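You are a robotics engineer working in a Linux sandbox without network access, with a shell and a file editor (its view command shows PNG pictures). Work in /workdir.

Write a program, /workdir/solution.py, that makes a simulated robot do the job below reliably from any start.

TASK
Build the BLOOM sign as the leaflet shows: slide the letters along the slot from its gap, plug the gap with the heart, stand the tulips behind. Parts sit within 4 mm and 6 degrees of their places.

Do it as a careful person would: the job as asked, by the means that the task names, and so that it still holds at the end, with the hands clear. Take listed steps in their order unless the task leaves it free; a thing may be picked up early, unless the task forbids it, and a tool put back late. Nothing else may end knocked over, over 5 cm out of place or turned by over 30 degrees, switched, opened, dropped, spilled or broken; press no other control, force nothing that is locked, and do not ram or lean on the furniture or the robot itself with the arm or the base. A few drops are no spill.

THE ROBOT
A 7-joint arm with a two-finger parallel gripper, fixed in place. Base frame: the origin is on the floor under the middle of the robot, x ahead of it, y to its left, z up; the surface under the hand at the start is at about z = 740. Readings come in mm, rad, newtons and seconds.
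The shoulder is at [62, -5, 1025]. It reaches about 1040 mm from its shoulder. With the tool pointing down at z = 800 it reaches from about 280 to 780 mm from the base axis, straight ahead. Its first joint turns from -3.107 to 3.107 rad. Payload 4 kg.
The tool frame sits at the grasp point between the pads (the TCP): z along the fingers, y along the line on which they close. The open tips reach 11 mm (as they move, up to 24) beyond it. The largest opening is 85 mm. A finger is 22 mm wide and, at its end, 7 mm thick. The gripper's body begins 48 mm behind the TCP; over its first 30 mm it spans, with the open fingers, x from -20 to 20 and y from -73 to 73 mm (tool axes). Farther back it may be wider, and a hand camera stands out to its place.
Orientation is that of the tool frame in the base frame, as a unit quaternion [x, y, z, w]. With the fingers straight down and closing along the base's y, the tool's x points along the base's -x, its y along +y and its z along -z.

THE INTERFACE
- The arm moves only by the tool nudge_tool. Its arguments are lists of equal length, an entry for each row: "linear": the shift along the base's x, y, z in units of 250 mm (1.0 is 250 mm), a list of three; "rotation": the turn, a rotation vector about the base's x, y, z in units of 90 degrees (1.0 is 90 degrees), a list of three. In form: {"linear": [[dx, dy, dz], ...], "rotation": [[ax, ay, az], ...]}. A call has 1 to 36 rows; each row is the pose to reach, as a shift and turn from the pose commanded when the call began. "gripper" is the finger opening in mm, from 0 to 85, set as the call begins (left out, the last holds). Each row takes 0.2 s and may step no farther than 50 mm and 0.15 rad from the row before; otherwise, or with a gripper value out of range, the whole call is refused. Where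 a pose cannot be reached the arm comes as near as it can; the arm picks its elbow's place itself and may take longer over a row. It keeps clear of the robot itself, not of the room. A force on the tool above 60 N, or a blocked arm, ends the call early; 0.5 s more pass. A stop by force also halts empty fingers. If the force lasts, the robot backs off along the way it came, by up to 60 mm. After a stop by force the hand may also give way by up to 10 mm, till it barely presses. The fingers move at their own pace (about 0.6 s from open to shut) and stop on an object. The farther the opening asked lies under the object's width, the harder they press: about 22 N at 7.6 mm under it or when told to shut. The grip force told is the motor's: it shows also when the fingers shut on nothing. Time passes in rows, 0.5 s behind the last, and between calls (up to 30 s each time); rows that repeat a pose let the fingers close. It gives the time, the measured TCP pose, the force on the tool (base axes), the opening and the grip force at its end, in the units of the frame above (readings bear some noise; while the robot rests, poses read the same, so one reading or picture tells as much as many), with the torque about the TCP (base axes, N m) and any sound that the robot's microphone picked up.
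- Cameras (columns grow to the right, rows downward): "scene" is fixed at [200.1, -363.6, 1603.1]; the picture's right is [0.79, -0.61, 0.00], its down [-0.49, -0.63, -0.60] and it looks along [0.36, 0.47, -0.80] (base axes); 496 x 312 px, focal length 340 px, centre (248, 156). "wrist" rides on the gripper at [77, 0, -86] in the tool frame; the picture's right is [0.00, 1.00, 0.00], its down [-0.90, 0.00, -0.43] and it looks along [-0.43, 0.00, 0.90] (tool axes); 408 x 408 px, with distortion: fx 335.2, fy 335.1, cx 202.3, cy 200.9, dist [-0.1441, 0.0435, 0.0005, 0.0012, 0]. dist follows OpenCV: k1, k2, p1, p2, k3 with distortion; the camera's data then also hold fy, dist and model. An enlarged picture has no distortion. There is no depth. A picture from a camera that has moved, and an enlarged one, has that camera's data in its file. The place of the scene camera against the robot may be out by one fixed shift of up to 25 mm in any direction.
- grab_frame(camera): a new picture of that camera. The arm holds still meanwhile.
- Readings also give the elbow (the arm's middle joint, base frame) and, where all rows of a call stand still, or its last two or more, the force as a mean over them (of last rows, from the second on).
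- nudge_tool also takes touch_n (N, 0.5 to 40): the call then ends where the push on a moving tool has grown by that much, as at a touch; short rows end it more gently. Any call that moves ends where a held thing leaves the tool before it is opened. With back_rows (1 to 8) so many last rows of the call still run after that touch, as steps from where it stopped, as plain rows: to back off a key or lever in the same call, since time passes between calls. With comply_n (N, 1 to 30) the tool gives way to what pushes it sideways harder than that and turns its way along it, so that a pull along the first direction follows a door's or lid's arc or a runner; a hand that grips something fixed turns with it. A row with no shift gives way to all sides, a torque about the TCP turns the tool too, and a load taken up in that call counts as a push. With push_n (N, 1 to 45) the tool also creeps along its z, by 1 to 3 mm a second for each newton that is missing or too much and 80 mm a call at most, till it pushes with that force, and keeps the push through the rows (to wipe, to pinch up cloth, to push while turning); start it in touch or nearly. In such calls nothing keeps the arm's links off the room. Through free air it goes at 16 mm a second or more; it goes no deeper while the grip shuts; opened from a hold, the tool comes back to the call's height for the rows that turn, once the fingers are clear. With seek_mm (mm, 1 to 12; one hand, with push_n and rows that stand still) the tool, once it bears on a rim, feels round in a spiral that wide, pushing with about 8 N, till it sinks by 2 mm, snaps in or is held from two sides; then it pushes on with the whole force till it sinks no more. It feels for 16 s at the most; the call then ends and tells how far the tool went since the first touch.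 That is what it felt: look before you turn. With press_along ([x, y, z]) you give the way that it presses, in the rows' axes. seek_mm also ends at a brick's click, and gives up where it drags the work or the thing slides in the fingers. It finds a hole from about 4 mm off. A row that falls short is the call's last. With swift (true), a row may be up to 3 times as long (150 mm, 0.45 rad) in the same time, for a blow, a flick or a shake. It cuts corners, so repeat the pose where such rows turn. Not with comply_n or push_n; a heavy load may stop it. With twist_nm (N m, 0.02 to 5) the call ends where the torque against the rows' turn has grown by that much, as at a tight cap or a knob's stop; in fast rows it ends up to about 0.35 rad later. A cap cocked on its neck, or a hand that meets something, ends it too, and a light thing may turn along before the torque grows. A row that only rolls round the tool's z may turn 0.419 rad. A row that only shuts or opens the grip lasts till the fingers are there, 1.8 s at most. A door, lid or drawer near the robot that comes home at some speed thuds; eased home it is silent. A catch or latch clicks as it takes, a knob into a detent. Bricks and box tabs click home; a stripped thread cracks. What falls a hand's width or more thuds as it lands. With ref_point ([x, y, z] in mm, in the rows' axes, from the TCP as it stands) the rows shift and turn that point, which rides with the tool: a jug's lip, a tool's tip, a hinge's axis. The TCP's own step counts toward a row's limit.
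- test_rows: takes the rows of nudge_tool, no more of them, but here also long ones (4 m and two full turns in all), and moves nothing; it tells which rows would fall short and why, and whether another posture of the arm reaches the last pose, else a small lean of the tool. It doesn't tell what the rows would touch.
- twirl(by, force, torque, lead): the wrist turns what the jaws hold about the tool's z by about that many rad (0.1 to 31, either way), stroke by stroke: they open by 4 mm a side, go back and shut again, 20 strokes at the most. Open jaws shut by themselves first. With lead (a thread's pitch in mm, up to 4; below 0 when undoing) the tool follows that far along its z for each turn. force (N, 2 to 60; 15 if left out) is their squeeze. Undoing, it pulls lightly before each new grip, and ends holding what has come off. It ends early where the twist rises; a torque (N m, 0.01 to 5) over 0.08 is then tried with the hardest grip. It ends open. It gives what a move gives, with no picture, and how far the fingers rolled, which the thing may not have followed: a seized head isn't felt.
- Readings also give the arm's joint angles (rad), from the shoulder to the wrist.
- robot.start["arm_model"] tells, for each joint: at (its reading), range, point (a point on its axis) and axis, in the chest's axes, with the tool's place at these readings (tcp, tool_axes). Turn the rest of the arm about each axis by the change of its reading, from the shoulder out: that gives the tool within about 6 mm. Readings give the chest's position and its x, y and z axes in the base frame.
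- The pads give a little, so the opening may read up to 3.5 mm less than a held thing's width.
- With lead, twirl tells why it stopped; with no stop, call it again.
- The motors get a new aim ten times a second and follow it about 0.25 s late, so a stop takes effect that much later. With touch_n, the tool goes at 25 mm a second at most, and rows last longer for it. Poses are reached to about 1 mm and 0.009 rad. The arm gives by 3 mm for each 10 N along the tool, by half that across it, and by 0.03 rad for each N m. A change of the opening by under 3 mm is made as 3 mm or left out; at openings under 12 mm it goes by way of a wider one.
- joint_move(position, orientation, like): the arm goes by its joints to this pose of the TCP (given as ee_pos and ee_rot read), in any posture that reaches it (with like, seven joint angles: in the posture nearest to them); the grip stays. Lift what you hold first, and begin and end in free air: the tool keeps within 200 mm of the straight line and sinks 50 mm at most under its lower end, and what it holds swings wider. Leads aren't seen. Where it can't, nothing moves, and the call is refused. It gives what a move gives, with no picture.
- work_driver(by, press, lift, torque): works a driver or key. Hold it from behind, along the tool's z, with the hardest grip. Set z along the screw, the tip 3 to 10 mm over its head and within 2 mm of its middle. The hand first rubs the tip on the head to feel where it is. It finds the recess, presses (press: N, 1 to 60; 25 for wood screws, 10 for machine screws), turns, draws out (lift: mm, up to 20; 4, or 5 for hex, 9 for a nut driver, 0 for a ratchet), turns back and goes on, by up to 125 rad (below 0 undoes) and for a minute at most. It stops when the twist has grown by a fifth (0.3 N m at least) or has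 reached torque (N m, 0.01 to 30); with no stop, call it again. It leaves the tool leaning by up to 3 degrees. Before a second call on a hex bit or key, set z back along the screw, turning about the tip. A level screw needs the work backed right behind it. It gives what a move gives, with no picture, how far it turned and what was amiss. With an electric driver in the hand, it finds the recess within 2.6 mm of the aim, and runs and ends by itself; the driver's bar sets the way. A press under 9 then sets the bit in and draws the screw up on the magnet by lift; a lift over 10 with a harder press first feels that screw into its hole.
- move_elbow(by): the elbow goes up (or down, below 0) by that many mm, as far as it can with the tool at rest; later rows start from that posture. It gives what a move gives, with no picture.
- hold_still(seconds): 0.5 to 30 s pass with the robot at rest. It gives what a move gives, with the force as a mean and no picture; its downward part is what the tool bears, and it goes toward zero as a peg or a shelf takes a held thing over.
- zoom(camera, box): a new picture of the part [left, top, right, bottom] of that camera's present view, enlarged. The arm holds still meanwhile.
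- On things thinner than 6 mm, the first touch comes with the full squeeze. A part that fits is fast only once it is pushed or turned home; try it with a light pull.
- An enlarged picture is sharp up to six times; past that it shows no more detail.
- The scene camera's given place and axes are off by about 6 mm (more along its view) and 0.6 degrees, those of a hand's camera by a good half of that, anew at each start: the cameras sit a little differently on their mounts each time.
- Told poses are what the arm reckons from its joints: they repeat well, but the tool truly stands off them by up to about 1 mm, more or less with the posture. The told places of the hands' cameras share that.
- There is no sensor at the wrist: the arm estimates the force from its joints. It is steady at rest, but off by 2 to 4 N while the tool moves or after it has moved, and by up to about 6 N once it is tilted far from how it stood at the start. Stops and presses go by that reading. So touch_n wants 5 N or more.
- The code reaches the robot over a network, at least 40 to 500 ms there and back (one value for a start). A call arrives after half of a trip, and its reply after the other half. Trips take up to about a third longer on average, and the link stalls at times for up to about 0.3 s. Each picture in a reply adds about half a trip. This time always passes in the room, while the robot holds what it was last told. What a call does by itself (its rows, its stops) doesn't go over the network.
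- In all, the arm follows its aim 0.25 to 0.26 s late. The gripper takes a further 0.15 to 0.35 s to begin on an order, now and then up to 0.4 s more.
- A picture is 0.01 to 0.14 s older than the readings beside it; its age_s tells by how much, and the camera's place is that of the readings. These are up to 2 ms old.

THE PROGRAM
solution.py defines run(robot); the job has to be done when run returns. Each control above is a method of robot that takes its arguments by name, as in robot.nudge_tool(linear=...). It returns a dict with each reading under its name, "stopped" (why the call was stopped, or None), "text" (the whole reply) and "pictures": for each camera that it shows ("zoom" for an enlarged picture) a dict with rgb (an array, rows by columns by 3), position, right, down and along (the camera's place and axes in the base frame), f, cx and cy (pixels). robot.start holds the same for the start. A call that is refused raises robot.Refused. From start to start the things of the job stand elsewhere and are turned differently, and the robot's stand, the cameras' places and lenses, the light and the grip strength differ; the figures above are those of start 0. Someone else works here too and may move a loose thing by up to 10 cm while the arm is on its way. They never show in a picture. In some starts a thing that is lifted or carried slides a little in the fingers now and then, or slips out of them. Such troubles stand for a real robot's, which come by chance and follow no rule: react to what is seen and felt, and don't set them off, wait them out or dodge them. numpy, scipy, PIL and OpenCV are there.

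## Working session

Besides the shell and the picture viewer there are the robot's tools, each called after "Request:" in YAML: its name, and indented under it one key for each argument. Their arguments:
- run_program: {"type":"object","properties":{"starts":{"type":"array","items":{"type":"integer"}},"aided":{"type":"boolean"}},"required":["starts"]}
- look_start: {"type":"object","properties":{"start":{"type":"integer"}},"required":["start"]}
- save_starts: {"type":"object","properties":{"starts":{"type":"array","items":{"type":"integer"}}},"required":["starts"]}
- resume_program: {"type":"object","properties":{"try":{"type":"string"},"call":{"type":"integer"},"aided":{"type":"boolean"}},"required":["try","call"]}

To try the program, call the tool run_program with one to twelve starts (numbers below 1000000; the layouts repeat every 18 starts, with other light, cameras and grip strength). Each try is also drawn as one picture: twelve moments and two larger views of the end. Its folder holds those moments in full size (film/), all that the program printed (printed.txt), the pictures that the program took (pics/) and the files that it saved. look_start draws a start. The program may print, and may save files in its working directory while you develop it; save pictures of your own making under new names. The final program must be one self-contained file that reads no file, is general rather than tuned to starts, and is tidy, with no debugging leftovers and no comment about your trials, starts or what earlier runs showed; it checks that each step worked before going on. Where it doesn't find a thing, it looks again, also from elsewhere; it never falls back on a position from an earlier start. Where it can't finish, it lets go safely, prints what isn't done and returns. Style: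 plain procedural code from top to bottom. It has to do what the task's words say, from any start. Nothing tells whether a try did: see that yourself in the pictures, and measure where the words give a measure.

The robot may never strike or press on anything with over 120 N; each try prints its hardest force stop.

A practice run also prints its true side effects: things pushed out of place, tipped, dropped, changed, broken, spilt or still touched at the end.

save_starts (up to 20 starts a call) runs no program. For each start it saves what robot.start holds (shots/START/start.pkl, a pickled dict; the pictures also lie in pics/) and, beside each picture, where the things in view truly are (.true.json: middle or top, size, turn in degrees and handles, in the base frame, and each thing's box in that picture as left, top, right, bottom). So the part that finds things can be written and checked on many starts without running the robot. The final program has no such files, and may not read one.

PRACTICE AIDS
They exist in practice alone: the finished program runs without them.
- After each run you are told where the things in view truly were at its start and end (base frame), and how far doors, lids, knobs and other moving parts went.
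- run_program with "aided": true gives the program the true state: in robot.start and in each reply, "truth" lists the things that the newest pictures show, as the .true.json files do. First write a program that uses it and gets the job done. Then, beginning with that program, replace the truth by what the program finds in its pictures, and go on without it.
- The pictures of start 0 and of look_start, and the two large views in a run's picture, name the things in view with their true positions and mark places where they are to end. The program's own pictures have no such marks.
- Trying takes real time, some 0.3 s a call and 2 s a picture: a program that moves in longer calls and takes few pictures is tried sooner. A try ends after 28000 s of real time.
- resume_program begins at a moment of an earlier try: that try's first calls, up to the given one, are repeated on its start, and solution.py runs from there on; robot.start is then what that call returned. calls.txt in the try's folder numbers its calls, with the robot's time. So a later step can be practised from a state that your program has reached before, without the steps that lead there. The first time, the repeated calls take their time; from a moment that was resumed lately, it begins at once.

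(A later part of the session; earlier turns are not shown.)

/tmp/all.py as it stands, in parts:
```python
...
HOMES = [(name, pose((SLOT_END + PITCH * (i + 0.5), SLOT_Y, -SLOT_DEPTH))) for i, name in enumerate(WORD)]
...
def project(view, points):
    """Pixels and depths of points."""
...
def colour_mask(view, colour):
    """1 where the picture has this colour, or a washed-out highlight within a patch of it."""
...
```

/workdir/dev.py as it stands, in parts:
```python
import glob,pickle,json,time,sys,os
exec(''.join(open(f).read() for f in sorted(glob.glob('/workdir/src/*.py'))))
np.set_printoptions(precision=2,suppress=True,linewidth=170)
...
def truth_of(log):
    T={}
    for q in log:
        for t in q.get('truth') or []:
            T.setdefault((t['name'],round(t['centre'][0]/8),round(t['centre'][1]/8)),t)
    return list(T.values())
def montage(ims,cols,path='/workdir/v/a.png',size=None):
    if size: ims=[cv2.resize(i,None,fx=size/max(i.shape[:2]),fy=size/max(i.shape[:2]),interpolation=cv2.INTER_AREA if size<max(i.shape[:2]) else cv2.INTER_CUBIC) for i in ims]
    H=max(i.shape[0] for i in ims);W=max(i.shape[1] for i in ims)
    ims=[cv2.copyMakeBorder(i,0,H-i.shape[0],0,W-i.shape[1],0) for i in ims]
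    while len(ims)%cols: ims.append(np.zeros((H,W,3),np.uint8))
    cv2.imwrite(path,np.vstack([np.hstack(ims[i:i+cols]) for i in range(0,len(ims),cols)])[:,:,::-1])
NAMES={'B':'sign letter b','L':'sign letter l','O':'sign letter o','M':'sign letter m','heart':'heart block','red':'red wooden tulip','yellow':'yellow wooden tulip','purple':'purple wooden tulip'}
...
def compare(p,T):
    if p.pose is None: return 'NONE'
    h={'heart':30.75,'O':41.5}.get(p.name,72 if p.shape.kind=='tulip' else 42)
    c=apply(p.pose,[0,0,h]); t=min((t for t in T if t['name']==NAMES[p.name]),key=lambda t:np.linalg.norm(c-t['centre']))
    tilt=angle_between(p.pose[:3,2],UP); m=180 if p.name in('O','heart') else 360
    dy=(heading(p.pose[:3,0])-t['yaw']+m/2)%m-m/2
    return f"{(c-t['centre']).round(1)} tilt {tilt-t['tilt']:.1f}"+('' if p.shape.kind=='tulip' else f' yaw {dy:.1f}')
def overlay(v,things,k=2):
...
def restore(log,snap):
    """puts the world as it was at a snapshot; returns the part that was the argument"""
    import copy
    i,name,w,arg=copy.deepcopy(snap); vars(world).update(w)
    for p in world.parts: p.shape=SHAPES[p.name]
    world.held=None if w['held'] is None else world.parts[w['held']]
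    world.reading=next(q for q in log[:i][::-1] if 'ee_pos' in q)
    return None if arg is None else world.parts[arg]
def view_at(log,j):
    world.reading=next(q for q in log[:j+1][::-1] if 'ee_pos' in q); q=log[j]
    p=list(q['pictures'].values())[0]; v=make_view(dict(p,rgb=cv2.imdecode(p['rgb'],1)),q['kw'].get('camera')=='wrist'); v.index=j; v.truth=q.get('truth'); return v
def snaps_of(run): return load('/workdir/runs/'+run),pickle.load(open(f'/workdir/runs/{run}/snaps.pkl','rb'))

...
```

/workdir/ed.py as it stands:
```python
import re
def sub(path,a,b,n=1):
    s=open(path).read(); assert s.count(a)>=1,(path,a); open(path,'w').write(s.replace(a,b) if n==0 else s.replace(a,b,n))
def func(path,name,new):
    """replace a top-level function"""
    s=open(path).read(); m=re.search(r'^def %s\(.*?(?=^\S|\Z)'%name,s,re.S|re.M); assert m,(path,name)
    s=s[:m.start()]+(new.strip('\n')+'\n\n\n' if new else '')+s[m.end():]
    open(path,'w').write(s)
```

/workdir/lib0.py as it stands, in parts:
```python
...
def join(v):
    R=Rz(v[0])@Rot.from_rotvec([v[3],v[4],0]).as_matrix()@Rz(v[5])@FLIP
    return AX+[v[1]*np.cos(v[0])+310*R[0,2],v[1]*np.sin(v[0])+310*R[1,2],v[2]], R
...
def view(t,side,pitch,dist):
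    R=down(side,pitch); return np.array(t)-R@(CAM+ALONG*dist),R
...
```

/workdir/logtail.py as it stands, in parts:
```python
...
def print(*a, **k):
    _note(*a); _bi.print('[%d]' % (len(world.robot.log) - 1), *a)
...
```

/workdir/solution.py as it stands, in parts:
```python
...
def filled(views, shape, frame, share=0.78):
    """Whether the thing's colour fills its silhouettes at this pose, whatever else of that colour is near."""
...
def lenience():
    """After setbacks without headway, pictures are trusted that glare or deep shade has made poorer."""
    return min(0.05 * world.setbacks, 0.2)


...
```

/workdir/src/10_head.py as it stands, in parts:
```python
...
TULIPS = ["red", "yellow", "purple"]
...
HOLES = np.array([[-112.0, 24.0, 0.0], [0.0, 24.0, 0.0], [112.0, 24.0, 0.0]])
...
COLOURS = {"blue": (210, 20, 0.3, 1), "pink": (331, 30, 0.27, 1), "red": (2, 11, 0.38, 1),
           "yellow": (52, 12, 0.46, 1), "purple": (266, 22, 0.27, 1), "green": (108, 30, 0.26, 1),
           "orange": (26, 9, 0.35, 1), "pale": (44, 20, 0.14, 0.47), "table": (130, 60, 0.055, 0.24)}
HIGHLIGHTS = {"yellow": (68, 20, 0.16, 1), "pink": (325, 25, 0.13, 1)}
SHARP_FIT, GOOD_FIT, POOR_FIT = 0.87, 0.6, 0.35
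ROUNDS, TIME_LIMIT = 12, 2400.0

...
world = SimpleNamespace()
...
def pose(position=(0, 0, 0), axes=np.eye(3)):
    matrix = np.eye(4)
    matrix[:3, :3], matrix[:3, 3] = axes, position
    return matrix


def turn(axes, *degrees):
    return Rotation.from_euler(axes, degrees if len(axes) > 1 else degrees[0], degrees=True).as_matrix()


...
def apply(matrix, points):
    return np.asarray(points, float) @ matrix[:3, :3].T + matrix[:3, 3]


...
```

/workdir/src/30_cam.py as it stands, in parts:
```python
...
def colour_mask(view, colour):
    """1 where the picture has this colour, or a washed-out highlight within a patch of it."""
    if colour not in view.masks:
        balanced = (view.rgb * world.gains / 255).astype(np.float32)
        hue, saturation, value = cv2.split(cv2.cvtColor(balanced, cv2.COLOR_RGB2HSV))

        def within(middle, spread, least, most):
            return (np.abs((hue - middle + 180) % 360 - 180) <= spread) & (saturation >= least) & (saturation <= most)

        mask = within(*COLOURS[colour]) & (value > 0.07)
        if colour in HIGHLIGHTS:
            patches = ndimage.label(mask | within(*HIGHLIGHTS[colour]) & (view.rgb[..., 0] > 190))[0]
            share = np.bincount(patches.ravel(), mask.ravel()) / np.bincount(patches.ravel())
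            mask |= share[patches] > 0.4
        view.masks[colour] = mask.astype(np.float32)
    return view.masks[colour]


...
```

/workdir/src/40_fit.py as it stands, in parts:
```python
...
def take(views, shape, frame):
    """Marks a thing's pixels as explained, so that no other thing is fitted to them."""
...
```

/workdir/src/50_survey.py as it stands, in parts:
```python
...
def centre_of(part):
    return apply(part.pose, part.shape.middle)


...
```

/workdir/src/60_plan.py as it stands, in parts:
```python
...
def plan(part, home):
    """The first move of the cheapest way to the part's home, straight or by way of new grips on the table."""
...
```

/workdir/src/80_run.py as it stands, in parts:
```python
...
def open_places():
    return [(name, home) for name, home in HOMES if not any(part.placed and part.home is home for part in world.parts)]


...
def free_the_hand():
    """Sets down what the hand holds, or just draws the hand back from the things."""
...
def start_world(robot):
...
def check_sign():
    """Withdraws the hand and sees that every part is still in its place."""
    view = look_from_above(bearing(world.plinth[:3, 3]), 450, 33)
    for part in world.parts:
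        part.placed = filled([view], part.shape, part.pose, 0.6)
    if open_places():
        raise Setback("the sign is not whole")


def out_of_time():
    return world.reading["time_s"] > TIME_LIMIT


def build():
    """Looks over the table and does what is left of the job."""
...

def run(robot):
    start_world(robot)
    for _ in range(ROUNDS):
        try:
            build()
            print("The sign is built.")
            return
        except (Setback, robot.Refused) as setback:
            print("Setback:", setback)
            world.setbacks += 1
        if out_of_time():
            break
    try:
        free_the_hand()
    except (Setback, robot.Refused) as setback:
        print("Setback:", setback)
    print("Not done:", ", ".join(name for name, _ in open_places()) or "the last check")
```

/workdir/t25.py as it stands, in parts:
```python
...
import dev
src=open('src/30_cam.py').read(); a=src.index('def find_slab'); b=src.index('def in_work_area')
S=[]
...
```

Request:
run_program:
  starts: [29,54,55,57,59,60,61,63,65,68,69,70]
  aided: true

```text
start 29: the program ran to its end; ended at 732 s after 297 calls; force stops 0; side effects: none; picture: runs/025_start29/film.png
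truly, at the start (base frame, mm): sign letter b middle [51.0, -653.0, 782.0], turned -161.0 degrees; sign letter l middle [129.0, -617.0, 782.0], turned -162.0 degrees; sign letter o middle [697.0, -150.0, 781.0], turned -98.0 degrees; sign letter o middle [590.0, -131.0, 781.0], turned -123.0 degrees; sign letter m middle [176.0, -688.0, 782.0], turned -169.0 degrees; heart block middle [285.0, -429.0, 771.0], turned -108.0 degrees; red wooden tulip middle [411.0, -596.0, 818.0], turned -135.0 degrees; yellow wooden tulip middle [537.0, -463.0, 751.0], turned 43.0 degrees; purple wooden tulip middle [460.0, -547.0, 818.0], turned -135.0 degrees; slotted sign plinth middle [375.0, -460.0, 755.0], turned -135.0 degrees
truly, at the end (base frame, mm): sign letter b middle [465.0, -345.0, 794.0], turned -135.0 degrees; sign letter l middle [426.0, -384.0, 794.0], turned -135.0 degrees; sign letter o middle [347.0, -463.0, 793.0], turned 45.0 degrees; sign letter o middle [386.0, -423.0, 793.0], turned 45.0 degrees; sign letter m middle [307.0, -503.0, 794.0], turned -135.0 degrees; heart block middle [264.0, -545.0, 783.0], turned 45.0 degrees; red wooden tulip middle [471.0, -396.0, 820.0], turned 17.0 degrees; yellow wooden tulip middle [392.0, -476.0, 820.0], turned 148.0 degrees; purple wooden tulip middle [313.0, -555.0, 820.0], turned 175.0 degrees; slotted sign plinth middle [376.0, -459.0, 755.0], turned -135.0 degrees; drying block middle [459.0, -544.0, 755.0], turned -135.0 degrees
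[297] The sign is built.
[297] rims 0 parks 1 tilts [1, 0, 0] real 1343

start 54: the program ran to its end; ended at 736 s after 304 calls; force stops 0; side effects: none; picture: runs/025_start54/film.png
truly, at the start (base frame, mm): sign letter b middle [618.0, -272.0, 782.0], turned -118.0 degrees; sign letter l middle [533.0, -235.0, 782.0], turned 83.0 degrees; sign letter o middle [549.0, 403.0, 781.0], turned 142.0 degrees; sign letter o middle [436.0, 275.0, 781.0], turned -98.0 degrees; sign letter m middle [688.0, -226.0, 782.0], turned -96.0 degrees; heart block middle [795.0, 19.0, 771.0], turned 23.0 degrees; red wooden tulip middle [708.0, -82.0, 751.0], turned 91.0 degrees; yellow wooden tulip middle [720.0, 168.0, 751.0], turned -90.0 degrees; purple wooden tulip middle [711.0, 52.0, 818.0], turned -90.0 degrees; slotted sign plinth middle [590.0, 40.0, 755.0], turned -90.0 degrees; drying block middle [709.0, 53.0, 755.0], turned -90.0 degrees
truly, at the end (base frame, mm): sign letter b middle [572.0, 185.0, 794.0], turned -90.0 degrees; sign letter l middle [572.0, 129.0, 794.0], turned -90.0 degrees; sign letter o middle [572.0, 73.0, 793.0], turned -90.0 degrees; sign letter o middle [572.0, 18.0, 793.0], turned 90.0 degrees; sign letter m middle [572.0, -38.0, 794.0], turned -90.0 degrees; heart block middle [572.0, -98.0, 783.0], turned -90.0 degrees; red wooden tulip middle [614.0, 153.0, 820.0], turned 178.0 degrees; yellow wooden tulip middle [616.0, 42.0, 820.0], turned -172.0 degrees; purple wooden tulip middle [616.0, -69.0, 820.0], turned 57.0 degrees; slotted sign plinth middle [590.0, 41.0, 755.0], turned -90.0 degrees; drying block middle [709.0, 53.0, 755.0], turned -90.0 degrees
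[304] The sign is built.
[304] rims 1 parks 2 tilts [0, 2, 2] real 1437

start 55: the program ran to its end; ended at 845 s after 366 calls; force stops 0; side effects: none; picture: runs/025_start55/film.png
truly, at the start (base frame, mm): sign letter b middle [90.0, -606.0, 782.0], turned -128.0 degrees; sign letter l middle [119.0, -667.0, 782.0], turned -161.0 degrees; sign letter o middle [623.0, -332.0, 781.0], turned -106.0 degrees; sign letter o middle [486.0, -301.0, 781.0], turned 34.0 degrees; sign letter m middle [190.0, -744.0, 782.0], turned -164.0 degrees; heart block middle [554.0, -177.0, 771.0], turned 90.0 degrees; red wooden tulip middle [375.0, -631.0, 818.0], turned -135.0 degrees; yellow wooden tulip middle [557.0, -454.0, 756.0], turned 48.0 degrees; purple wooden tulip middle [514.0, -487.0, 751.0], turned -105.0 degrees; slotted sign plinth middle [340.0, -495.0, 755.0], turned -135.0 degrees
truly, at the end (base frame, mm): sign letter b middle [429.0, -380.0, 794.0], turned -135.0 degrees; sign letter l middle [390.0, -419.0, 794.0], turned -135.0 degrees; sign letter o middle [311.0, -498.0, 793.0], turned 45.0 degrees; sign letter o middle [350.0, -459.0, 793.0], turned -135.0 degrees; sign letter m middle [271.0, -538.0, 794.0], turned -135.0 degrees; heart block middle [229.0, -580.0, 783.0], turned -135.0 degrees; red wooden tulip middle [438.0, -431.0, 820.0], turned 16.0 degrees; yellow wooden tulip middle [355.0, -512.0, 820.0], turned 142.0 degrees; purple wooden tulip middle [277.0, -590.0, 820.0], turned -19.0 degrees; slotted sign plinth middle [340.0, -494.0, 755.0], turned -135.0 degrees; drying block middle [424.0, -580.0, 755.0], turned -135.0 degrees
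[308] Setback: the sign is not whole
[337] Setback: the sign is not whole
[366] The sign is built.
[366] rims 1 parks 2 tilts [2, 2, 0] real 1650

start 57: the program ran to its end; ended at 763 s after 339 calls; force stops 0; side effects: none; picture: runs/025_start57/film.png
truly, at the start (base frame, mm): sign letter b middle [267.0, -685.0, 782.0], turned 66.0 degrees; sign letter l middle [194.0, -479.0, 782.0], turned 41.0 degrees; sign letter o middle [676.0, -90.0, 781.0], turned -125.0 degrees; sign letter o middle [513.0, -191.0, 781.0], turned -52.0 degrees; sign letter m middle [427.0, -682.0, 782.0], turned -131.0 degrees; heart block middle [661.0, -251.0, 771.0], turned 119.0 degrees; red wooden tulip middle [417.0, -576.0, 818.0], turned -128.0 degrees; yellow wooden tulip middle [361.0, -249.0, 751.0], turned 73.0 degrees; purple wooden tulip middle [460.0, -521.0, 818.0], turned -128.0 degrees
truly, at the end (base frame, mm): sign letter b middle [500.0, -309.0, 794.0], turned -135.0 degrees; sign letter l middle [461.0, -348.0, 794.0], turned -135.0 degrees; sign letter o middle [381.0, -427.0, 793.0], turned 45.0 degrees; sign letter o middle [421.0, -388.0, 793.0], turned 45.0 degrees; sign letter m middle [342.0, -467.0, 794.0], turned -135.0 degrees; heart block middle [298.0, -510.0, 783.0], turned 45.0 degrees; red wooden tulip middle [506.0, -364.0, 820.0], turned 27.0 degrees; yellow wooden tulip middle [428.0, -440.0, 820.0], turned 97.0 degrees; purple wooden tulip middle [348.0, -519.0, 820.0], turned -94.0 degrees; slotted sign plinth middle [411.0, -424.0, 755.0], turned -135.0 degrees; drying block middle [459.0, -519.0, 755.0], turned -128.0 degrees
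[237] Setback: the purple tulip does not go into its hole
[339] The sign is built.
[339] rims 1 parks 2 tilts [3, 0, 0] real 1479

start 59: the program ran to its end; ended at 669 s after 294 calls; force stops 0; side effects: none; picture: runs/025_start59/film.png
truly, at the start (base frame, mm): sign letter b middle [686.0, -264.0, 782.0], turned -159.0 degrees; sign letter l middle [457.0, -143.0, 782.0], turned -123.0 degrees; sign letter o middle [536.0, 515.0, 781.0], turned 78.0 degrees; sign letter o middle [531.0, 381.0, 781.0], turned -148.0 degrees; sign letter m middle [754.0, -52.0, 782.0], turned -125.0 degrees; heart block middle [708.0, 432.0, 771.0], turned -78.0 degrees; red wooden tulip middle [744.0, 33.0, 818.0], turned -87.0 degrees; yellow wooden tulip middle [731.0, 232.0, 751.0], turned 106.0 degrees; purple wooden tulip middle [741.0, 103.0, 818.0], turned -87.0 degrees; slotted sign plinth middle [590.0, 140.0, 755.0], turned -90.0 degrees; drying block middle [739.0, 104.0, 755.0], turned -87.0 degrees
truly, at the end (base frame, mm): sign letter b middle [572.0, 285.0, 794.0], turned -90.0 degrees; sign letter l middle [573.0, 229.0, 794.0], turned -90.0 degrees; sign letter o middle [573.0, 118.0, 793.0], turned 90.0 degrees; sign letter o middle [573.0, 173.0, 793.0], turned 90.0 degrees; sign letter m middle [572.0, 62.0, 794.0], turned -90.0 degrees; heart block middle [571.0, 1.0, 783.0], turned 90.0 degrees; red wooden tulip middle [614.0, 252.0, 820.0], turned 65.0 degrees; yellow wooden tulip middle [616.0, 142.0, 820.0], turned 180.0 degrees; purple wooden tulip middle [614.0, 29.0, 820.0], turned 37.0 degrees; slotted sign plinth middle [590.0, 141.0, 755.0], turned -90.0 degrees; drying block middle [739.0, 104.0, 755.0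], turned -87.0 degrees
[294] The sign is built.
[294] rims 4 parks 1 tilts [0, 2, 0] real 1241

start 60: the program ran to its end; ended at 688 s after 298 calls; force stops 0; side effects: none; picture: runs/025_start60/film.png
truly, at the start (base frame, mm): sign letter b middle [121.0, -558.0, 782.0], turned 58.0 degrees; sign letter l middle [82.0, -647.0, 782.0], turned -154.0 degrees; sign letter o middle [695.0, -296.0, 781.0], turned -174.0 degrees; sign letter o middle [471.0, -266.0, 781.0], turned -124.0 degrees; sign letter m middle [203.0, -779.0, 782.0], turned 30.0 degrees; heart block middle [560.0, -454.0, 771.0], turned -162.0 degrees; red wooden tulip middle [306.0, -730.0, 751.0], turned -167.0 degrees; yellow wooden tulip middle [458.0, -531.0, 818.0], turned -139.0 degrees; purple wooden tulip middle [405.0, -577.0, 818.0], turned -139.0 degrees; sign leaflet middle [704.0, -529.0, 873.0], turned -131.0 degrees; slotted sign plinth middle [339.0, -495.0, 755.0], turned -135.0 degrees
truly, at the end (base frame, mm): sign letter b middle [429.0, -380.0, 794.0], turned -135.0 degrees; sign letter l middle [390.0, -420.0, 794.0], turned -135.0 degrees; sign letter o middle [310.0, -498.0, 793.0], turned -135.0 degrees; sign letter o middle [351.0, -459.0, 793.0], turned 45.0 degrees; sign letter m middle [272.0, -538.0, 794.0], turned -135.0 degrees; heart block middle [228.0, -581.0, 783.0], turned 45.0 degrees; red wooden tulip middle [434.0, -431.0, 820.0], turned 55.0 degrees; yellow wooden tulip middle [357.0, -511.0, 820.0], turned 167.0 degrees; purple wooden tulip middle [278.0, -590.0, 820.0], turned -178.0 degrees; slotted sign plinth middle [340.0, -494.0, 755.0], turned -135.0 degrees; drying block middle [405.0, -575.0, 755.0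], turned -139.0 degrees
[248] set_down stopped in row 27: the held thing left the tool; the commanded pose is [209.3, -451.5, 910.9]
[248] set_down thud, thud
[248] Setback: the red has left the fingers
[298] The sign is built.
[298] rims 3 parks 0 tilts [2, 0, 0] real 1274

start 61: the program ran to its end; ended at 681 s after 302 calls; force stops 0; side effects: none; picture: runs/025_start61/film.png
truly, at the start (base frame, mm): sign letter b middle [665.0, -313.0, 782.0], turned -147.0 degrees; sign letter l middle [473.0, -132.0, 782.0], turned 81.0 degrees; sign letter o middle [620.0, 423.0, 781.0], turned -90.0 degrees; sign letter o middle [510.0, 357.0, 781.0], turned -40.0 degrees; sign letter m middle [730.0, -280.0, 782.0], turned 93.0 degrees; heart block middle [508.0, 24.0, 771.0], turned 87.0 degrees; red wooden tulip middle [783.0, -159.0, 751.0], turned -39.0 degrees; yellow wooden tulip middle [719.0, 64.0, 751.0], turned 83.0 degrees; purple wooden tulip middle [738.0, -47.0, 818.0], turned -79.0 degrees; slotted sign plinth middle [590.0, 40.0, 755.0], turned -90.0 degrees; sign leaflet middle [856.0, 273.0, 873.0], turned -79.0 degrees
truly, at the end (base frame, mm): sign letter b middle [572.0, 185.0, 794.0], turned -90.0 degrees; sign letter l middle [572.0, 129.0, 794.0], turned -90.0 degrees; sign letter o middle [572.0, 18.0, 793.0], turned -90.0 degrees; sign letter o middle [572.0, 73.0, 793.0], turned 90.0 degrees; sign letter m middle [572.0, -38.0, 794.0], turned -90.0 degrees; heart block middle [572.0, -98.0, 783.0], turned -90.0 degrees; red wooden tulip middle [613.0, 155.0, 820.0], turned 177.0 degrees; yellow wooden tulip middle [614.0, 41.0, 820.0], turned -169.0 degrees; purple wooden tulip middle [614.0, -71.0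, 820.0], turned 58.0 degrees; slotted sign plinth middle [590.0, 41.0, 755.0], turned -90.0 degrees; drying block middle [736.0, -46.0, 755.0], turned -79.0 degrees
[302] The sign is built.
[302] rims 3 parks 1 tilts [2, 0, 0] real 1316

start 63: the program ran to its end; ended at 887 s after 328 calls; force stops 0; side effects: none; picture: runs/025_start63/film.png
truly, at the start (base frame, mm): sign letter b middle [490.0, -467.0, 782.0], turned 129.0 degrees; sign letter l middle [504.0, -300.0, 782.0], turned 155.0 degrees; sign letter o middle [483.0, 243.0, 781.0], turned -137.0 degrees; sign letter o middle [590.0, 268.0, 781.0], turned 127.0 degrees; sign letter m middle [726.0, -296.0, 782.0], turned -71.0 degrees; heart block middle [672.0, 221.0, 771.0], turned -153.0 degrees; red wooden tulip middle [710.0, -200.0, 756.0], turned 103.0 degrees; yellow wooden tulip middle [711.0, 64.0, 751.0], turned -69.0 degrees; purple wooden tulip middle [712.0, -61.0, 818.0], turned -90.0 degrees; slotted sign plinth middle [590.0, -60.0, 755.0], turned -90.0 degrees; drying block middle [710.0, -60.0, 755.0], turned -90.0 degrees
truly, at the end (base frame, mm): sign letter b middle [572.0, 85.0, 794.0], turned -90.0 degrees; sign letter l middle [572.0, 29.0, 794.0], turned -90.0 degrees; sign letter o middle [572.0, -82.0, 793.0], turned 90.0 degrees; sign letter o middle [572.0, -27.0, 793.0], turned -90.0 degrees; sign letter m middle [571.0, -139.0, 794.0], turned -90.0 degrees; heart block middle [572.0, -200.0, 783.0], turned 90.0 degrees; red wooden tulip middle [614.0, 53.0, 820.0], turned 149.0 degrees; yellow wooden tulip middle [615.0, -61.0, 820.0], turned -140.0 degrees; purple wooden tulip middle [614.0, -174.0, 820.0], turned 47.0 degrees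; slotted sign plinth middle [590.0, -59.0, 755.0], turned -90.0 degrees; drying block middle [710.0, -60.0, 755.0], turned -90.0 degrees
[219] Setback: the red is not rightly between the fingers
[328] The sign is built.
[328] rims 0 parks 2 tilts [0, 2, 2] real 1641

start 65: the program ran to its end; ended at 1170 s after 505 calls; force stops 0; side effects: none; picture: runs/025_start65/film.png
truly, at the start (base frame, mm): sign letter b middle [51.0, -653.0, 782.0], turned -161.0 degrees; sign letter l middle [129.0, -617.0, 782.0], turned -162.0 degrees; sign letter o middle [697.0, -150.0, 781.0], turned -98.0 degrees; sign letter o middle [590.0, -131.0, 781.0], turned -123.0 degrees; sign letter m middle [176.0, -688.0, 782.0], turned -169.0 degrees; heart block middle [285.0, -429.0, 771.0], turned -108.0 degrees; red wooden tulip middle [411.0, -596.0, 818.0], turned -135.0 degrees; yellow wooden tulip middle [537.0, -463.0, 751.0], turned 43.0 degrees; purple wooden tulip middle [460.0, -547.0, 818.0], turned -135.0 degrees; slotted sign plinth middle [375.0, -460.0, 755.0], turned -135.0 degrees; drying block middle [460.0, -544.0, 755.0], turned -135.0 degrees
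truly, at the end (base frame, mm): sign letter b middle [464.0, -344.0, 794.0], turned -135.0 degrees; sign letter l middle [425.0, -383.0, 794.0], turned -135.0 degrees; sign letter o middle [346.0, -462.0, 793.0], turned 45.0 degrees; sign letter o middle [385.0, -422.0, 793.0], turned 45.0 degrees; sign letter m middle [306.0, -502.0, 794.0], turned -136.0 degrees; heart block middle [264.0, -544.0, 783.0], turned 45.0 degrees; red wooden tulip middle [469.0, -396.0, 820.0], turned 18.0 degrees; yellow wooden tulip middle [392.0, -476.0, 820.0], turned 131.0 degrees; purple wooden tulip middle [313.0, -554.0, 820.0], turned -176.0 degrees; slotted sign plinth middle [375.0, -459.0, 755.0], turned -135.0 degrees; drying block middle [459.0, -545.0, 755.0], turned -135.0 degrees
[75]  stopped in row 4: the held thing left the tool; the commanded pose is  [136.4, -613.3, 908.2]
[75] Setback: the L has left the fingers
[173]  stopped in row 3: the held thing left the tool; the commanded pose is  [49.8, -588.1, 799.2]
[173] Setback: the L does not come up
[175] Setback: the L has left the fingers
[298]  stopped in row 7: the held thing left the tool; the commanded pose is  [665.0, -223.1, 883.1]
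[298]  thud
[298] Setback: the O has left the fingers
[505] The sign is built.
[505] rims 2 parks 3 tilts [2, 0, 0] real 2034

start 68: the program ran to its end; ended at 735 s after 326 calls; force stops 0; side effects: none; picture: runs/025_start68/film.png
truly, at the start (base frame, mm): sign letter b middle [680.0, -468.0, 782.0], turned 84.0 degrees; sign letter l middle [604.0, -380.0, 782.0], turned 77.0 degrees; sign letter o middle [565.0, 301.0, 781.0], turned 109.0 degrees; sign letter o middle [426.0, 81.0, 781.0], turned -82.0 degrees; sign letter m middle [663.0, -344.0, 782.0], turned -102.0 degrees; heart block middle [655.0, 312.0, 771.0], turned 36.0 degrees; red wooden tulip middle [731.0, -104.0, 751.0], turned -41.0 degrees; yellow wooden tulip middle [765.0, 95.0, 818.0], turned -105.0 degrees; purple wooden tulip middle [747.0, 28.0, 818.0], turned -105.0 degrees
truly, at the end (base frame, mm): sign letter b middle [572.0, 85.0, 794.0], turned -90.0 degrees; sign letter l middle [573.0, 29.0, 794.0], turned -90.0 degrees; sign letter o middle [573.0, -27.0, 793.0], turned -90.0 degrees; sign letter o middle [572.0, -82.0, 793.0], turned 90.0 degrees; sign letter m middle [573.0, -138.0, 794.0], turned -90.0 degrees; heart block middle [573.0, -198.0, 783.0], turned -90.0 degrees; red wooden tulip middle [614.0, 53.0, 820.0], turned 180.0 degrees; yellow wooden tulip middle [615.0, -57.0, 820.0], turned 42.0 degrees; purple wooden tulip middle [615.0, -171.0, 820.0], turned 62.0 degrees; slotted sign plinth middle [590.0, -59.0, 755.0], turned -90.0 degrees; drying block middle [744.0, 30.0, 755.0], turned -105.0 degrees
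[175]  stopped in row 4: the held thing left the tool; the commanded pose is  [655.0, 313.2, 948.6]
[175] Setback: the heart has left the fingers
[326] The sign is built.
[326] rims 4 parks 1 tilts [0, 2, 0] real 1420

start 69: the program ran to its end; ended at 797 s after 339 calls; force stops 0; side effects: none; picture: runs/025_start69/film.png
truly, at the start (base frame, mm): sign letter b middle [550.0, -457.0, 782.0], turned -137.0 degrees; sign letter l middle [570.0, -363.0, 782.0], turned -55.0 degrees; sign letter o middle [630.0, 246.0, 781.0], turned -110.0 degrees; sign letter o middle [489.0, 165.0, 781.0], turned 39.0 degrees; sign letter m middle [707.0, -373.0, 782.0], turned 140.0 degrees; heart block middle [725.0, 102.0, 771.0], turned 174.0 degrees; red wooden tulip middle [700.0, -191.0, 751.0], turned 63.0 degrees; yellow wooden tulip middle [672.0, 35.0, 751.0], turned -17.0 degrees; purple wooden tulip middle [712.0, -61.0, 818.0], turned -90.0 degrees; slotted sign plinth middle [590.0, -60.0, 755.0], turned -90.0 degrees
truly, at the end (base frame, mm): sign letter b middle [572.0, 85.0, 794.0], turned -90.0 degrees; sign letter l middle [572.0, 29.0, 794.0], turned -90.0 degrees; sign letter o middle [572.0, -27.0, 793.0], turned 90.0 degrees; sign letter o middle [572.0, -83.0, 793.0], turned -90.0 degrees; sign letter m middle [571.0, -138.0, 794.0], turned -90.0 degrees; heart block middle [571.0, -199.0, 783.0], turned 89.0 degrees; red wooden tulip middle [616.0, 50.0, 820.0], turned -178.0 degrees; yellow wooden tulip middle [614.0, -59.0, 820.0], turned 131.0 degrees; purple wooden tulip middle [613.0, -171.0, 820.0], turned 59.0 degrees; slotted sign plinth middle [590.0, -59.0, 755.0], turned -90.0 degrees; drying block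 middle [710.0, -60.0, 755.0], turned -90.0 degrees
[339] The sign is built.
[339] rims 4 parks 2 tilts [3, 0, 0] real 1591

start 70: the program ran to its end; ended at 748 s after 300 calls; force stops 0; side effects: none; picture: runs/025_start70/film.png
truly, at the start (base frame, mm): sign letter b middle [466.0, -266.0, 782.0], turned -100.0 degrees; sign letter l middle [473.0, -65.0, 782.0], turned -120.0 degrees; sign letter o middle [495.0, 480.0, 781.0], turned 92.0 degrees; sign letter o middle [550.0, 377.0, 781.0], turned 29.0 degrees; sign letter m middle [782.0, -121.0, 782.0], turned -104.0 degrees; heart block middle [657.0, 415.0, 771.0], turned 75.0 degrees; red wooden tulip middle [703.0, 3.0, 751.0], turned -135.0 degrees; yellow wooden tulip middle [697.0, 258.0, 751.0], turned 124.0 degrees; purple wooden tulip middle [712.0, 139.0, 818.0], turned -90.0 degrees; slotted sign plinth middle [590.0, 140.0, 755.0], turned -90.0 degrees
truly, at the end (base frame, mm): sign letter b middle [572.0, 285.0, 794.0], turned -90.0 degrees; sign letter l middle [573.0, 229.0, 794.0], turned -90.0 degrees; sign letter o middle [572.0, 118.0, 793.0], turned -90.0 degrees; sign letter o middle [573.0, 173.0, 793.0], turned -90.0 degrees; sign letter m middle [571.0, 62.0, 794.0], turned -90.0 degrees; heart block middle [572.0, 1.0, 783.0], turned 90.0 degrees; red wooden tulip middle [612.0, 252.0, 820.0], turned -173.0 degrees; yellow wooden tulip middle [614.0, 140.0, 820.0], turned -172.0 degrees; purple wooden tulip middle [614.0, 29.0, 820.0], turned 51.0 degrees; slotted sign plinth middle [590.0, 141.0, 755.0], turned -90.0 degrees; drying block middle [710.0, 140.0, 755.0], turned -90.0 degrees
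[300] The sign is built.
[300] rims 0 parks 2 tilts [2, 0, 0] real 1564
```

```bash
cd /workdir && cat > t51.py <<'E'
exec(open("dev.py").read())
import collections
R=collections.defaultdict(list)
for r in sorted(glob.glob('runs/02[1235]_*')):
    if not os.path.exists(r+'/log.pkl'): continue
    log,S=snaps_of(r[5:]); last={t['name']:t for q in log for t in q.get('truth') or []}
    P=last['slotted sign plinth']; F=pose(P['centre'],turn('z',P['yaw']))
    for n,h in zip(TULIPS,HOLES):
        t=last[NAMES[n]]; d=apply(np.linalg.inv(F),t['centre'])[:2]-h[:2]
        if np.linalg.norm(d)<10: R[t['tilt']].append(np.linalg.norm(d))
for k in sorted(R): print('tilt',k,'n',len(R[k]),'mean %.2f sd %.2f max %.2f'%(np.mean(R[k]),np.std(R[k]),np.max(R[k])))
print(last[NAMES['red']])
E
python t51.py; for s in 55 57 63 65; do echo == $s; grep -n -B4 -A3 'Setback' runs/025_start$s/notes.txt | cut -c1-135 | head -42; done
```

```text
tilt 0 n 53 mean 0.44 sd 0.49 max 1.41
tilt 1 n 4 mean 1.49 sd 0.32 max 2.00
tilt 2 n 43 mean 2.23 sd 0.49 max 3.34
tilt 3 n 13 mean 2.67 sd 0.48 max 3.61
{'name': 'red wooden tulip', 'centre': [612.0, 252.0, 820.0], 'size': [32.0, 32.0, 144.0], 'yaw': -173.0, 'tilt': 2, 'foot_top_z': [748.0, 893.0]}
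== 55
15-[244] take_hold yellow w 31.6 s 124 tilt 54
16-[273] take_hold purple w 8.1 s 54 tilt 0
17-[280] set_down ok
18-[290] take_hold purple w 31.3 s 124 tilt 54
19:Setback: the sign is not whole
20-[331] take_stock B* L* O* O* M* heart* red* yellow purple*
21:Setback: the sign is not whole
22-[360] take_stock B* L* O* O* M* heart* red* yellow purple*
23-The sign is built.
24-rims 1 parks 2 tilts [2, 2, 0] real 1650
== 57
14-[208] take_hold red w 31.3 s 124 tilt 23
15-[222] confirm red err[-0.4, 1.2, 0.3] tilt 0.0/3
16-[233] take_hold purple w 30.7 s 124 tilt 23
17-[237] sight_load purple moved [0.6, -6.7, 4.0] turned 4 err[-0.2, 0.8, -1.3] tilt 3.8/3
18:Setback: the purple tulip does not go into its hole
19-[240] sight_load purple moved [-0.0, -0.4, 1.5] turned 1 err[-1.1, -0.2, -3.7] tilt 65.9/65
20-[244] set_down ok
21-[267] take_stock B* L* O* O* M* heart* red* yellow purple
== 63
9-[136] slide_home end [-2.1, -0.1, 1.4]
10-[149] take_hold M w 13.7 s 50 tilt 12
11-[174] take_hold heart w 13.9 s 42 tilt 0
12-[195] take_hold purple w 31.2 s 124 tilt 22
13:Setback: the red is not rightly between the fingers
14-[244] take_stock B* L* O* O* M* heart* red yellow purple*
15-[254] take_hold red w 7.9 s 82 tilt 11
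16-[261] set_down ok
== 65
1-[34] take_stock B L O O M heart red yellow purple
2-[45] take_hold B w 13.6 s 50 tilt 0
3-[73] take_hold L w 13.6 s 50 tilt 12
4- stopped in row 4: the held thing left the tool; the commanded pose is  [136.4, -613.3, 908.2]
5:Setback: the L has left the fingers
6-[126] survey_pictures search
7-[126] take_stock B* L O O M heart red yellow purple
8-[130] plan_drag L [-13.0, 18.0, 0.0] [0.0, 0.0, -1.0]
9-[158] take_stock B* L O O M heart red yellow purple
10-[172] take_hold L w 56.0 s 12 tilt 0
11- stopped in row 3: the held thing left the tool; the commanded pose is  [49.8, -588.1, 799.2]
12:Setback: the L does not come up
13:Setback: the L has left the fingers
14-[200] take_stock B* L O O M heart red yellow purple
15-[210] take_hold L w 55.6 s 12 tilt 0
16-[216] set_down ok
--
20-[271] take_hold O w 14.0 s 50 tilt 0
21-[296] take_hold O w 14.0 s 50 tilt 0
22- stopped in row 7: the held thing left the tool; the commanded pose is  [665.0, -223.1, 883.1]
23- thud
24:Setback: the O has left the fingers
25-[323] take_stock B* L* O O* M heart red yellow purple
26-[333] take_hold O w 13.6 s 50 tilt 0
27-[347] lower_into short 2.3 F [-0.8, 0.8, 0.5]
```

```bash
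cd /workdir && cat > t52.py <<'E'
exec(open("dev.py").read())
ims=[]
log,S=snaps_of('025_start55'); sn=[s for s in S if s[1]=='confirm'][-1]; part=restore(log,sn)
v=view_at(log,308); y=world.parts[7]
pix=project(v,centre_of(y))[0].astype(int); w=np.s_[max(pix[1]-60,0)*3:(pix[1]+60)*3,max(pix[0]-60,0)*3:(pix[0]+60)*3]
ims+=[overlay(v,[(y.shape,y.pose)],3)[w], cv2.resize(np.dstack([colour_mask(v,'yellow')]*3).astype('u1')*255,None,fx=3,fy=3)[w]]
hsv=cv2.cvtColor((v.rgb*world.gains/255).astype('f4'),cv2.COLOR_RGB2HSV)[pix[1]-12:pix[1]+13:6,pix[0]-12:pix[0]+13:6]; print(world.gains); print(hsv[...,0].round(),hsv[...,1],hsv[...,2],sep='\n')
for run,a,b in (('025_start63',208,221),):
    log,S=snaps_of(run)
    for j in range(a,b):
        q=log[j]; T=[t for t in q.get('truth') or [] if t['name']==NAMES['red']]
        print(j,q['call'][:5],q['tag'][:9],q.get('ee_pos'),q['kw'].get('gripper'),q.get('gripper_width'),q.get('force'),[(t['centre'],t['yaw'],t['tilt']) for t in T],(q.get('stopped') or '')[:30])
    sn=[s for s in S if s[1]=='take_hold' and a<=s[0]<b][0]; part=restore(log,sn)
    world.overview=[view_at(log,j) for j in range(sn[0]) if log[j]['call']=='grab_frame' and log[j]['tag']=='survey_pictures'][:11]
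    st=plan(part,HOMES[6][1]); print(st.grip.point,st.grip.width,st.grip.opening,st.take[:3,2],st.take[:3,1],compare(part,truth_of(log[a:b])))
    ims+=[overlay(view_at(log,j),[(part.shape,part.pose)],1) for j in range(a,b) if log[j]['pictures'] and log[j]['call']!='nudge_tool'][-3:]
montage(ims,5,size=360)
E
python t52.py
```

```text
[0.86 1.04 1.16]
[[ 50.  52.  52.  53.  50.]
 [ 47.  52.  48.  48.  47.]
 [ 50.  49.  52.  47.  49.]
 [ 61.  53.  75.  62.  81.]
 [141.  52.  72.  70.  78.]]
[[0.25 0.69 0.74 0.55 0.73]
 [0.55 0.64 0.89 0.85 0.93]
 [0.6  0.87 0.72 0.79 1.  ]
 [0.32 0.77 0.54 0.62 0.5 ]
 [0.13 0.76 0.59 0.63 0.53]]
[[0.72 0.72 0.77 0.8  0.65]
 [0.48 0.75 0.5  0.43 0.42]
 [0.52 0.57 0.78 0.49 0.48]
 [0.41 0.77 1.   0.84 1.04]
 [0.35 0.81 0.97 0.95 1.02]]
208 grab_ confirm None None None None [([710.0, -200.0, 756.0], 103.0, 90)] 
209 nudge inspect [675.9, -192.9, 896.4] 85.0 85.2 [-1.7, -2.5, 0.9] [([710.0, -200.0, 756.0], 103.0, 90)] 
210 zoom inspect None None None None [([710.0, -200.0, 756.0], 103.0, 90)] 
211 nudge inspect [707.4, -125.8, 876.4] 85.0 85.2 [0.1, -1.0, 0.3] [([710.0, -200.0, 756.0], 103.0, 90)] 
212 zoom inspect None None None None [([710.0, -200.0, 756.0], 103.0, 90)] 
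213 nudge take_hold [721.3, -198.4, 854.6] 26.0 25.9 [-0.2, -0.5, 1.7] [([710.0, -200.0, 756.0], 103.0, 90)] 
214 grab_ take_hold None None None None [([710.0, -200.0, 756.0], 103.0, 90)] 
215 nudge take_hold [720.7, -198.3, 838.9] None 25.9 [0.5, -0.1, 1.5] [([764.0, -220.0, 753.0], 72.0, 86)] 
216 nudge take_hold [720.4, -198.6, 774.2] None 25.9 [-0.3, -1.2, 2.5] [([782.0, -232.0, 751.0], 62.0, 84)] 
217 nudge take_hold [720.5, -198.6, 774.6] None 25.9 [-0.3, -1.4, 2.5] [([782.0, -232.0, 751.0], 62.0, 84)] 
218 nudge take_hold [721.5, -198.4, 774.6] 0.0 0.0 [-0.2, 0.7, 1.6] [([782.0, -232.0, 751.0], 62.0, 84)] 
219 nudge take_hold [721.5, -198.4, 774.6] 26.0 25.9 [-0.2, 0.7, 1.6] [([782.0, -232.0, 751.0], 62.0, 84)] 
220 nudge  [721.5, -198.4, 774.6] 25.9 25.9 [-0.2, 0.7, 1.7] [([782.0, -232.0, 751.0], 62.0, 84)] 
[ 0.  0. 82.] 8 26 [-0. -0. -1.] [ 0.22 -0.97 -0.  ] [ 1.4 -0.7 -0. ] tilt 0.0
```

View /workdir/v/a.png

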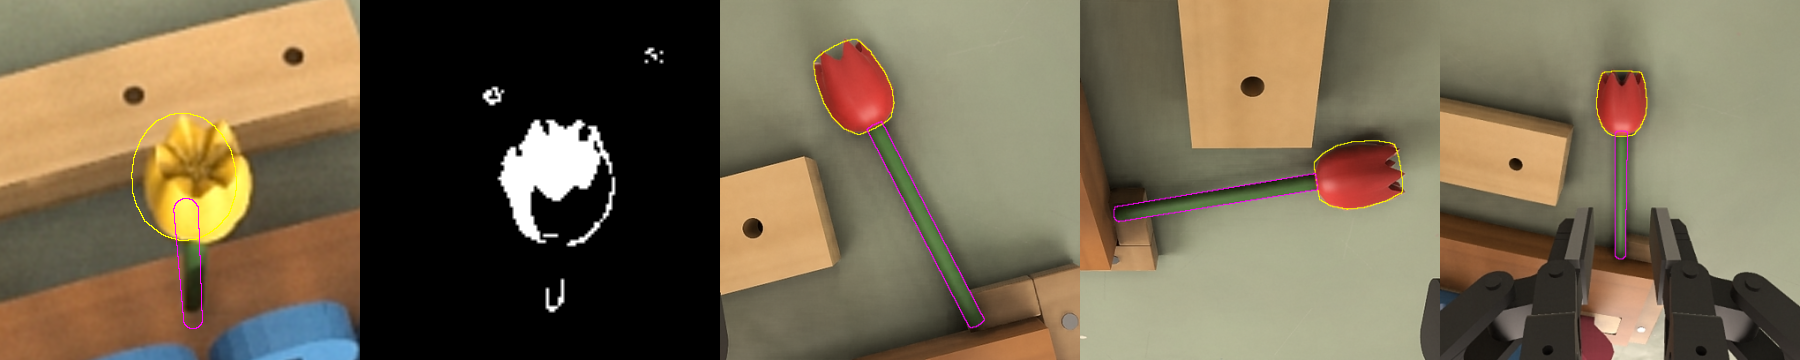

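```bash
cd /workdir && python - <<'E'
from ed import *
sub('src/30_cam.py','''            patches = ndimage.label(mask | within(*HIGHLIGHTS[colour]) & (view.rgb[..., 0] > 190))[0]
''','''            bright = within(*HIGHLIGHTS[colour]) & (view.rgb[..., 0] > 190)
            mask |= bright & (saturation >= COLOURS[colour][2])
            patches = ndimage.label(mask | bright)[0]
''')
sub('src/80_run.py','part.pose, 0.6)','part.pose, 0.6 - lenience())')
sub('src/10_head.py','ROUNDS, TIME_LIMIT = 12, 2400.0','''
# The job is given up after so many setbacks without headway, or so many seconds.
PATIENCE, TIME_LIMIT = 10, 2400.0''')
func('src/80_run.py','run','''
def run(robot):
    start_world(robot)
    while world.setbacks < PATIENCE and not out_of_time():
        try:
            build()
            print("The sign is built.")
            return
        except (Setback, robot.Refused) as setback:
            print("Setback:", setback)
            world.setbacks += 1
    try:
        free_the_hand()
    except (Setback, robot.Refused) as setback:
        print("Setback:", setback)
    print("Not done:", ", ".join(name for name, _ in open_places()) or "the last check")
''')
E
python - <<'E'
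exec(open("/workdir/dev.py").read())
log,S=snaps_of('025_start55'); sn=[s for s in S if s[1]=='confirm'][-1]; part=restore(log,sn)
v=view_at(log,308); y=world.parts[7]; print([s for s in np.arange(.5,1,.05).round(2) if filled([v],y.shape,y.pose,s)][-1])
E
python - <<'E'
import glob,re
s=''.join(open(f).read() for f in sorted(glob.glob('/workdir/src/*.py')))
s=re.sub(r'\n{4,}','\n\n\n',s).rstrip('\n')+'\n'
open('/workdir/solution.py','w').write(s)
E
python -m py_compile solution.py; awk 'length>120' solution.py; grep -n 'truth\|open(\|pickle\|print(' solution.py; sed -n 1,52p solution.py; tail -62 solution.py; cat t27.py
```

```text
0.8
1666:            print("The sign is built.")
1669:            print("Setback:", setback)
1674:        print("Setback:", setback)
1675:    print("Not done:", ", ".join(name for name, _ in open_places()) or "the last check")
"""Builds the BLOOM sign: letters along the slot, the heart in the gap, the tulips behind.

Lengths are in mm and poses are 4x4 matrices in the base frame. The plinth's frame lies in the
middle of its top, with x to the reader's right and y to the back.
"""
from types import SimpleNamespace

import cv2
import numpy as np
from scipy import ndimage
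from scipy.optimize import least_squares, linear_sum_assignment, minimize
from scipy.spatial.transform import Rotation

# What the leaflet shows, from left to right.
WORD = ["B", "L", "O", "O", "M"]
TULIPS = ["red", "yellow", "purple"]

# The furniture.
TABLE_GUESS = 740.0
TABLE_RGB = np.array([147.0, 159.0, 144.0])
PLINTH_SIZE = (372.0, 90.0, 30.0)
CLEAT_SIZE, CLEAT_X = (60.0, 131.0, 12.0), 176.5
RACK_SIZE = (200.0, 50.0, 30.0)
LEAFLET_SIZE, LEAFLET_LEAN = (430.0, 4.0, 300.0), 26.0
HOLES = np.array([[-112.0, 24.0, 0.0], [0.0, 24.0, 0.0], [112.0, 24.0, 0.0]])
HOLE_RADIUS, HOLE_DEPTH = 4.25, 22.0
SLOT_Y, SLOT_END, SLOT_DEPTH, GAP_X, PITCH = -18.0, -172.0, 18.0, 140.0, 56.0

# Colours: hue, how far it may be off, least and most saturation.
COLOURS = {"blue": (210, 20, 0.3, 1), "pink": (331, 30, 0.27, 1), "red": (2, 11, 0.38, 1),
           "yellow": (52, 12, 0.46, 1), "purple": (266, 22, 0.27, 1), "green": (108, 30, 0.26, 1),
           "orange": (26, 9, 0.35, 1), "pale": (44, 20, 0.14, 0.47), "table": (130, 60, 0.055, 0.24)}
HIGHLIGHTS = {"yellow": (68, 20, 0.16, 1), "pink": (325, 25, 0.13, 1)}
SHARP_FIT, GOOD_FIT, POOR_FIT = 0.87, 0.6, 0.35

# The job is given up after so many setbacks without headway, or so many seconds.
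PATIENCE, TIME_LIMIT = 10, 2400.0

# The arm and the hand.
UPPER_ARM, FOREARM, WRIST_TO_TCP = 421.0, 314.5, 310.0
FINGERTIP, HOVER, SLIP, REGRIP_COST = 11.0, 80.0, 24.0, 8.0
CAMERA_AT = np.array([77.0, 0.0, -86.0])
CAMERA_ALONG = np.array([-0.43, 0.0, 0.903])
# Arcs to take pictures from: the camera's radius, the tool's lean, the bearings from the plinth's.
SURVEY = [(450, 33, (48, 24, 0, -24, -48)), (640, 35, (45, 27, 9, -9, -27, -45))]
SEARCH = [(690, 40, (52, 36, 18, 0, -18, -36, -52)), (440, 10, (48, 29, 10, -10, -29, -48))]
POINT_DOWN = np.diag([1.0, -1.0, -1.0])
UP = np.array([0.0, 0.0, 1.0])

world = SimpleNamespace()


            costs = effort(tool_for(places), world.grip, boxes)
            if np.isfinite(costs).any():
                return set_down(places[costs.argmin()])
        raise Setback(f"no place to set the {world.held.name} down")
    else:
        world.held = None
        if tool_pose()[2, 3] < world.table + TULIP_LENGTH + 30:
            set_fingers(max(world.reading["gripper_width"], 24))
            move(tool_pose() @ pose((0, 0, -HOVER)), 25)


def start_world(robot):
    joints = np.array(robot.start["arm_model"]["point"])
    world.robot, world.reading = robot, robot.start
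    world.shoulder = np.array(robot.start["chest position"]) + (joints[0, 0], joints[0, 1], joints[1, 2])
    world.table, world.camera_fix, world.held, world.overview = TABLE_GUESS, np.eye(4), None, None
    world.parts = [SimpleNamespace(name=name, shape=SHAPES[name], pose=None, placed=False) for name, _ in HOMES]
    world.failed_grips, world.drags, world.setbacks = [], [], 0


def check_sign():
    """Withdraws the hand and sees that every part is still in its place."""
    view = look_from_above(bearing(world.plinth[:3, 3]), 450, 33)
    for part in world.parts:
        part.placed = filled([view], part.shape, part.pose, 0.6 - lenience())
    if open_places():
        raise Setback("the sign is not whole")


def out_of_time():
    return world.reading["time_s"] > TIME_LIMIT


def build():
    """Looks over the table and does what is left of the job."""
    free_the_hand()
    untwist_arm()
    world.reading = world.robot.move_elbow(by=300)
    take_stock(survey_pictures(bearing(world.plinth[:3, 3])) if world.overview else find_sign())
    free_hemmed_in_tulips()
    while open_places():
        if out_of_time():
            raise Setback("the work does not get on")
        next_step()
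    check_sign()


def run(robot):
    start_world(robot)
    while world.setbacks < PATIENCE and not out_of_time():
        try:
            build()
            print("The sign is built.")
            return
        except (Setback, robot.Refused) as setback:
            print("Setback:", setback)
            world.setbacks += 1
    try:
        free_the_hand()
    except (Setback, robot.Refused) as setback:
        print("Setback:", setback)
    print("Not done:", ", ".join(name for name, _ in open_places()) or "the last check")
from dev import *
import re
for s in map(int,sys.argv[1:]):
    log=prep(s); V=views_of(log,'survey'); T=truth_of(log); t=time.time()
    out=[]
    find_furniture(V)
    world.parts=new_parts(); update_parts(V)
    for p in world.parts:
        c=compare(p,T); x=np.abs([float(a) for a in re.findall(r'-?\d+\.\d*',c)] or [99])
        sh=None
        if p.pose is not None:
            sh=next((x for x in np.arange(1,0,-.02) if filled(V,p.shape,p.pose,x)),0)
        out.append(f'{sh:.2f}' if sh is not None else 'None')
        if x.max()>3.5: out.append(f'| {p.name} {c}')
    print(s,*out,round(time.time()-t,1),flush=True)
```

```bash
cd /workdir && (timeout 500 python t27.py 0 1 2 3 4 5 6 7 8 > /tmp/a1 2>&1 & timeout 500 python t27.py 9 10 11 12 13 14 15 16 17 > /tmp/a2 2>&1; wait; cat /tmp/a1 /tmp/a2 | cut -c1-150); cp solution.py keep/v25_clean.py
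```

```text
0 0.92 0.92 0.88 0.92 0.92 0.88 0.82 0.82 0.88 20.3
1 0.96 0.92 0.92 0.90 0.92 0.86 0.86 0.86 0.80 20.6
2 0.90 0.86 0.92 0.88 0.90 0.90 0.88 0.90 0.88 | purple [ 5.7  0.2 -1.7] tilt 4.2 20.4
3 0.96 0.90 0.86 0.88 0.88 0.86 0.90 0.90 0.88 21.1
4 0.90 0.86 0.92 0.90 0.90 0.88 0.88 0.94 0.84 19.7
5 0.90 0.84 0.92 0.86 0.90 0.92 0.92 0.92 0.88 19.4
6 0.90 0.90 0.88 0.88 0.90 0.92 0.86 0.94 0.84 19.2
7 0.94 0.70 | L [ 1.5  1.  -7.7] tilt 0.2 yaw -0.2 0.94 0.90 0.94 0.78 None | red NONE 0.88 0.88 27.5
8 0.92 0.88 0.90 0.92 0.92 0.90 0.84 | red [-1.8 -0.6  0.4] tilt 5.9 0.92 0.88 19.0
9 0.92 0.86 0.90 0.92 0.92 0.80 0.84 0.90 0.84 19.7
10 0.96 0.92 0.90 0.92 0.96 0.90 0.88 0.92 0.86 20.6
11 0.92 0.90 0.90 0.92 0.92 0.86 0.88 0.90 0.86 19.5
12 0.90 0.88 0.88 0.88 0.88 0.84 0.88 0.94 0.84 19.1
13 0.90 0.86 0.90 0.88 0.88 | M [-1.2  0.4 -0. ] tilt 0.0 yaw -179.9 0.90 0.86 0.92 0.82 | purple [ 5.4  1.5 -1.7] tilt 4.6 20.2
14 0.94 0.92 0.88 0.92 0.90 0.86 0.88 0.92 0.88 19.9
15 0.94 0.86 0.92 0.88 0.92 | M [ 0.3 -1.1  0.3] tilt 0.0 yaw 179.4 0.88 0.84 | red [ 1.9 -1.5  2.2] tilt 7.2 0.92 0.86 19.0
Traceback (most recent call last):
  File "/workdir/t27.py", line 6, in <module>
    find_furniture(V)
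    ~~~~~~~~~~~~~~^^^
  File "<string>", line 841, in find_furniture
  File "<string>", line 833, in find_leaflet
cv2.error: OpenCV(4.12.0) :-1: error: (-5:Bad argument) in function 'filter2D'
> Overload resolution failed:
>  - src is not a numpy array, neither a scalar
>  - Expected Ptr<cv::UMat> for argument 'src'
```

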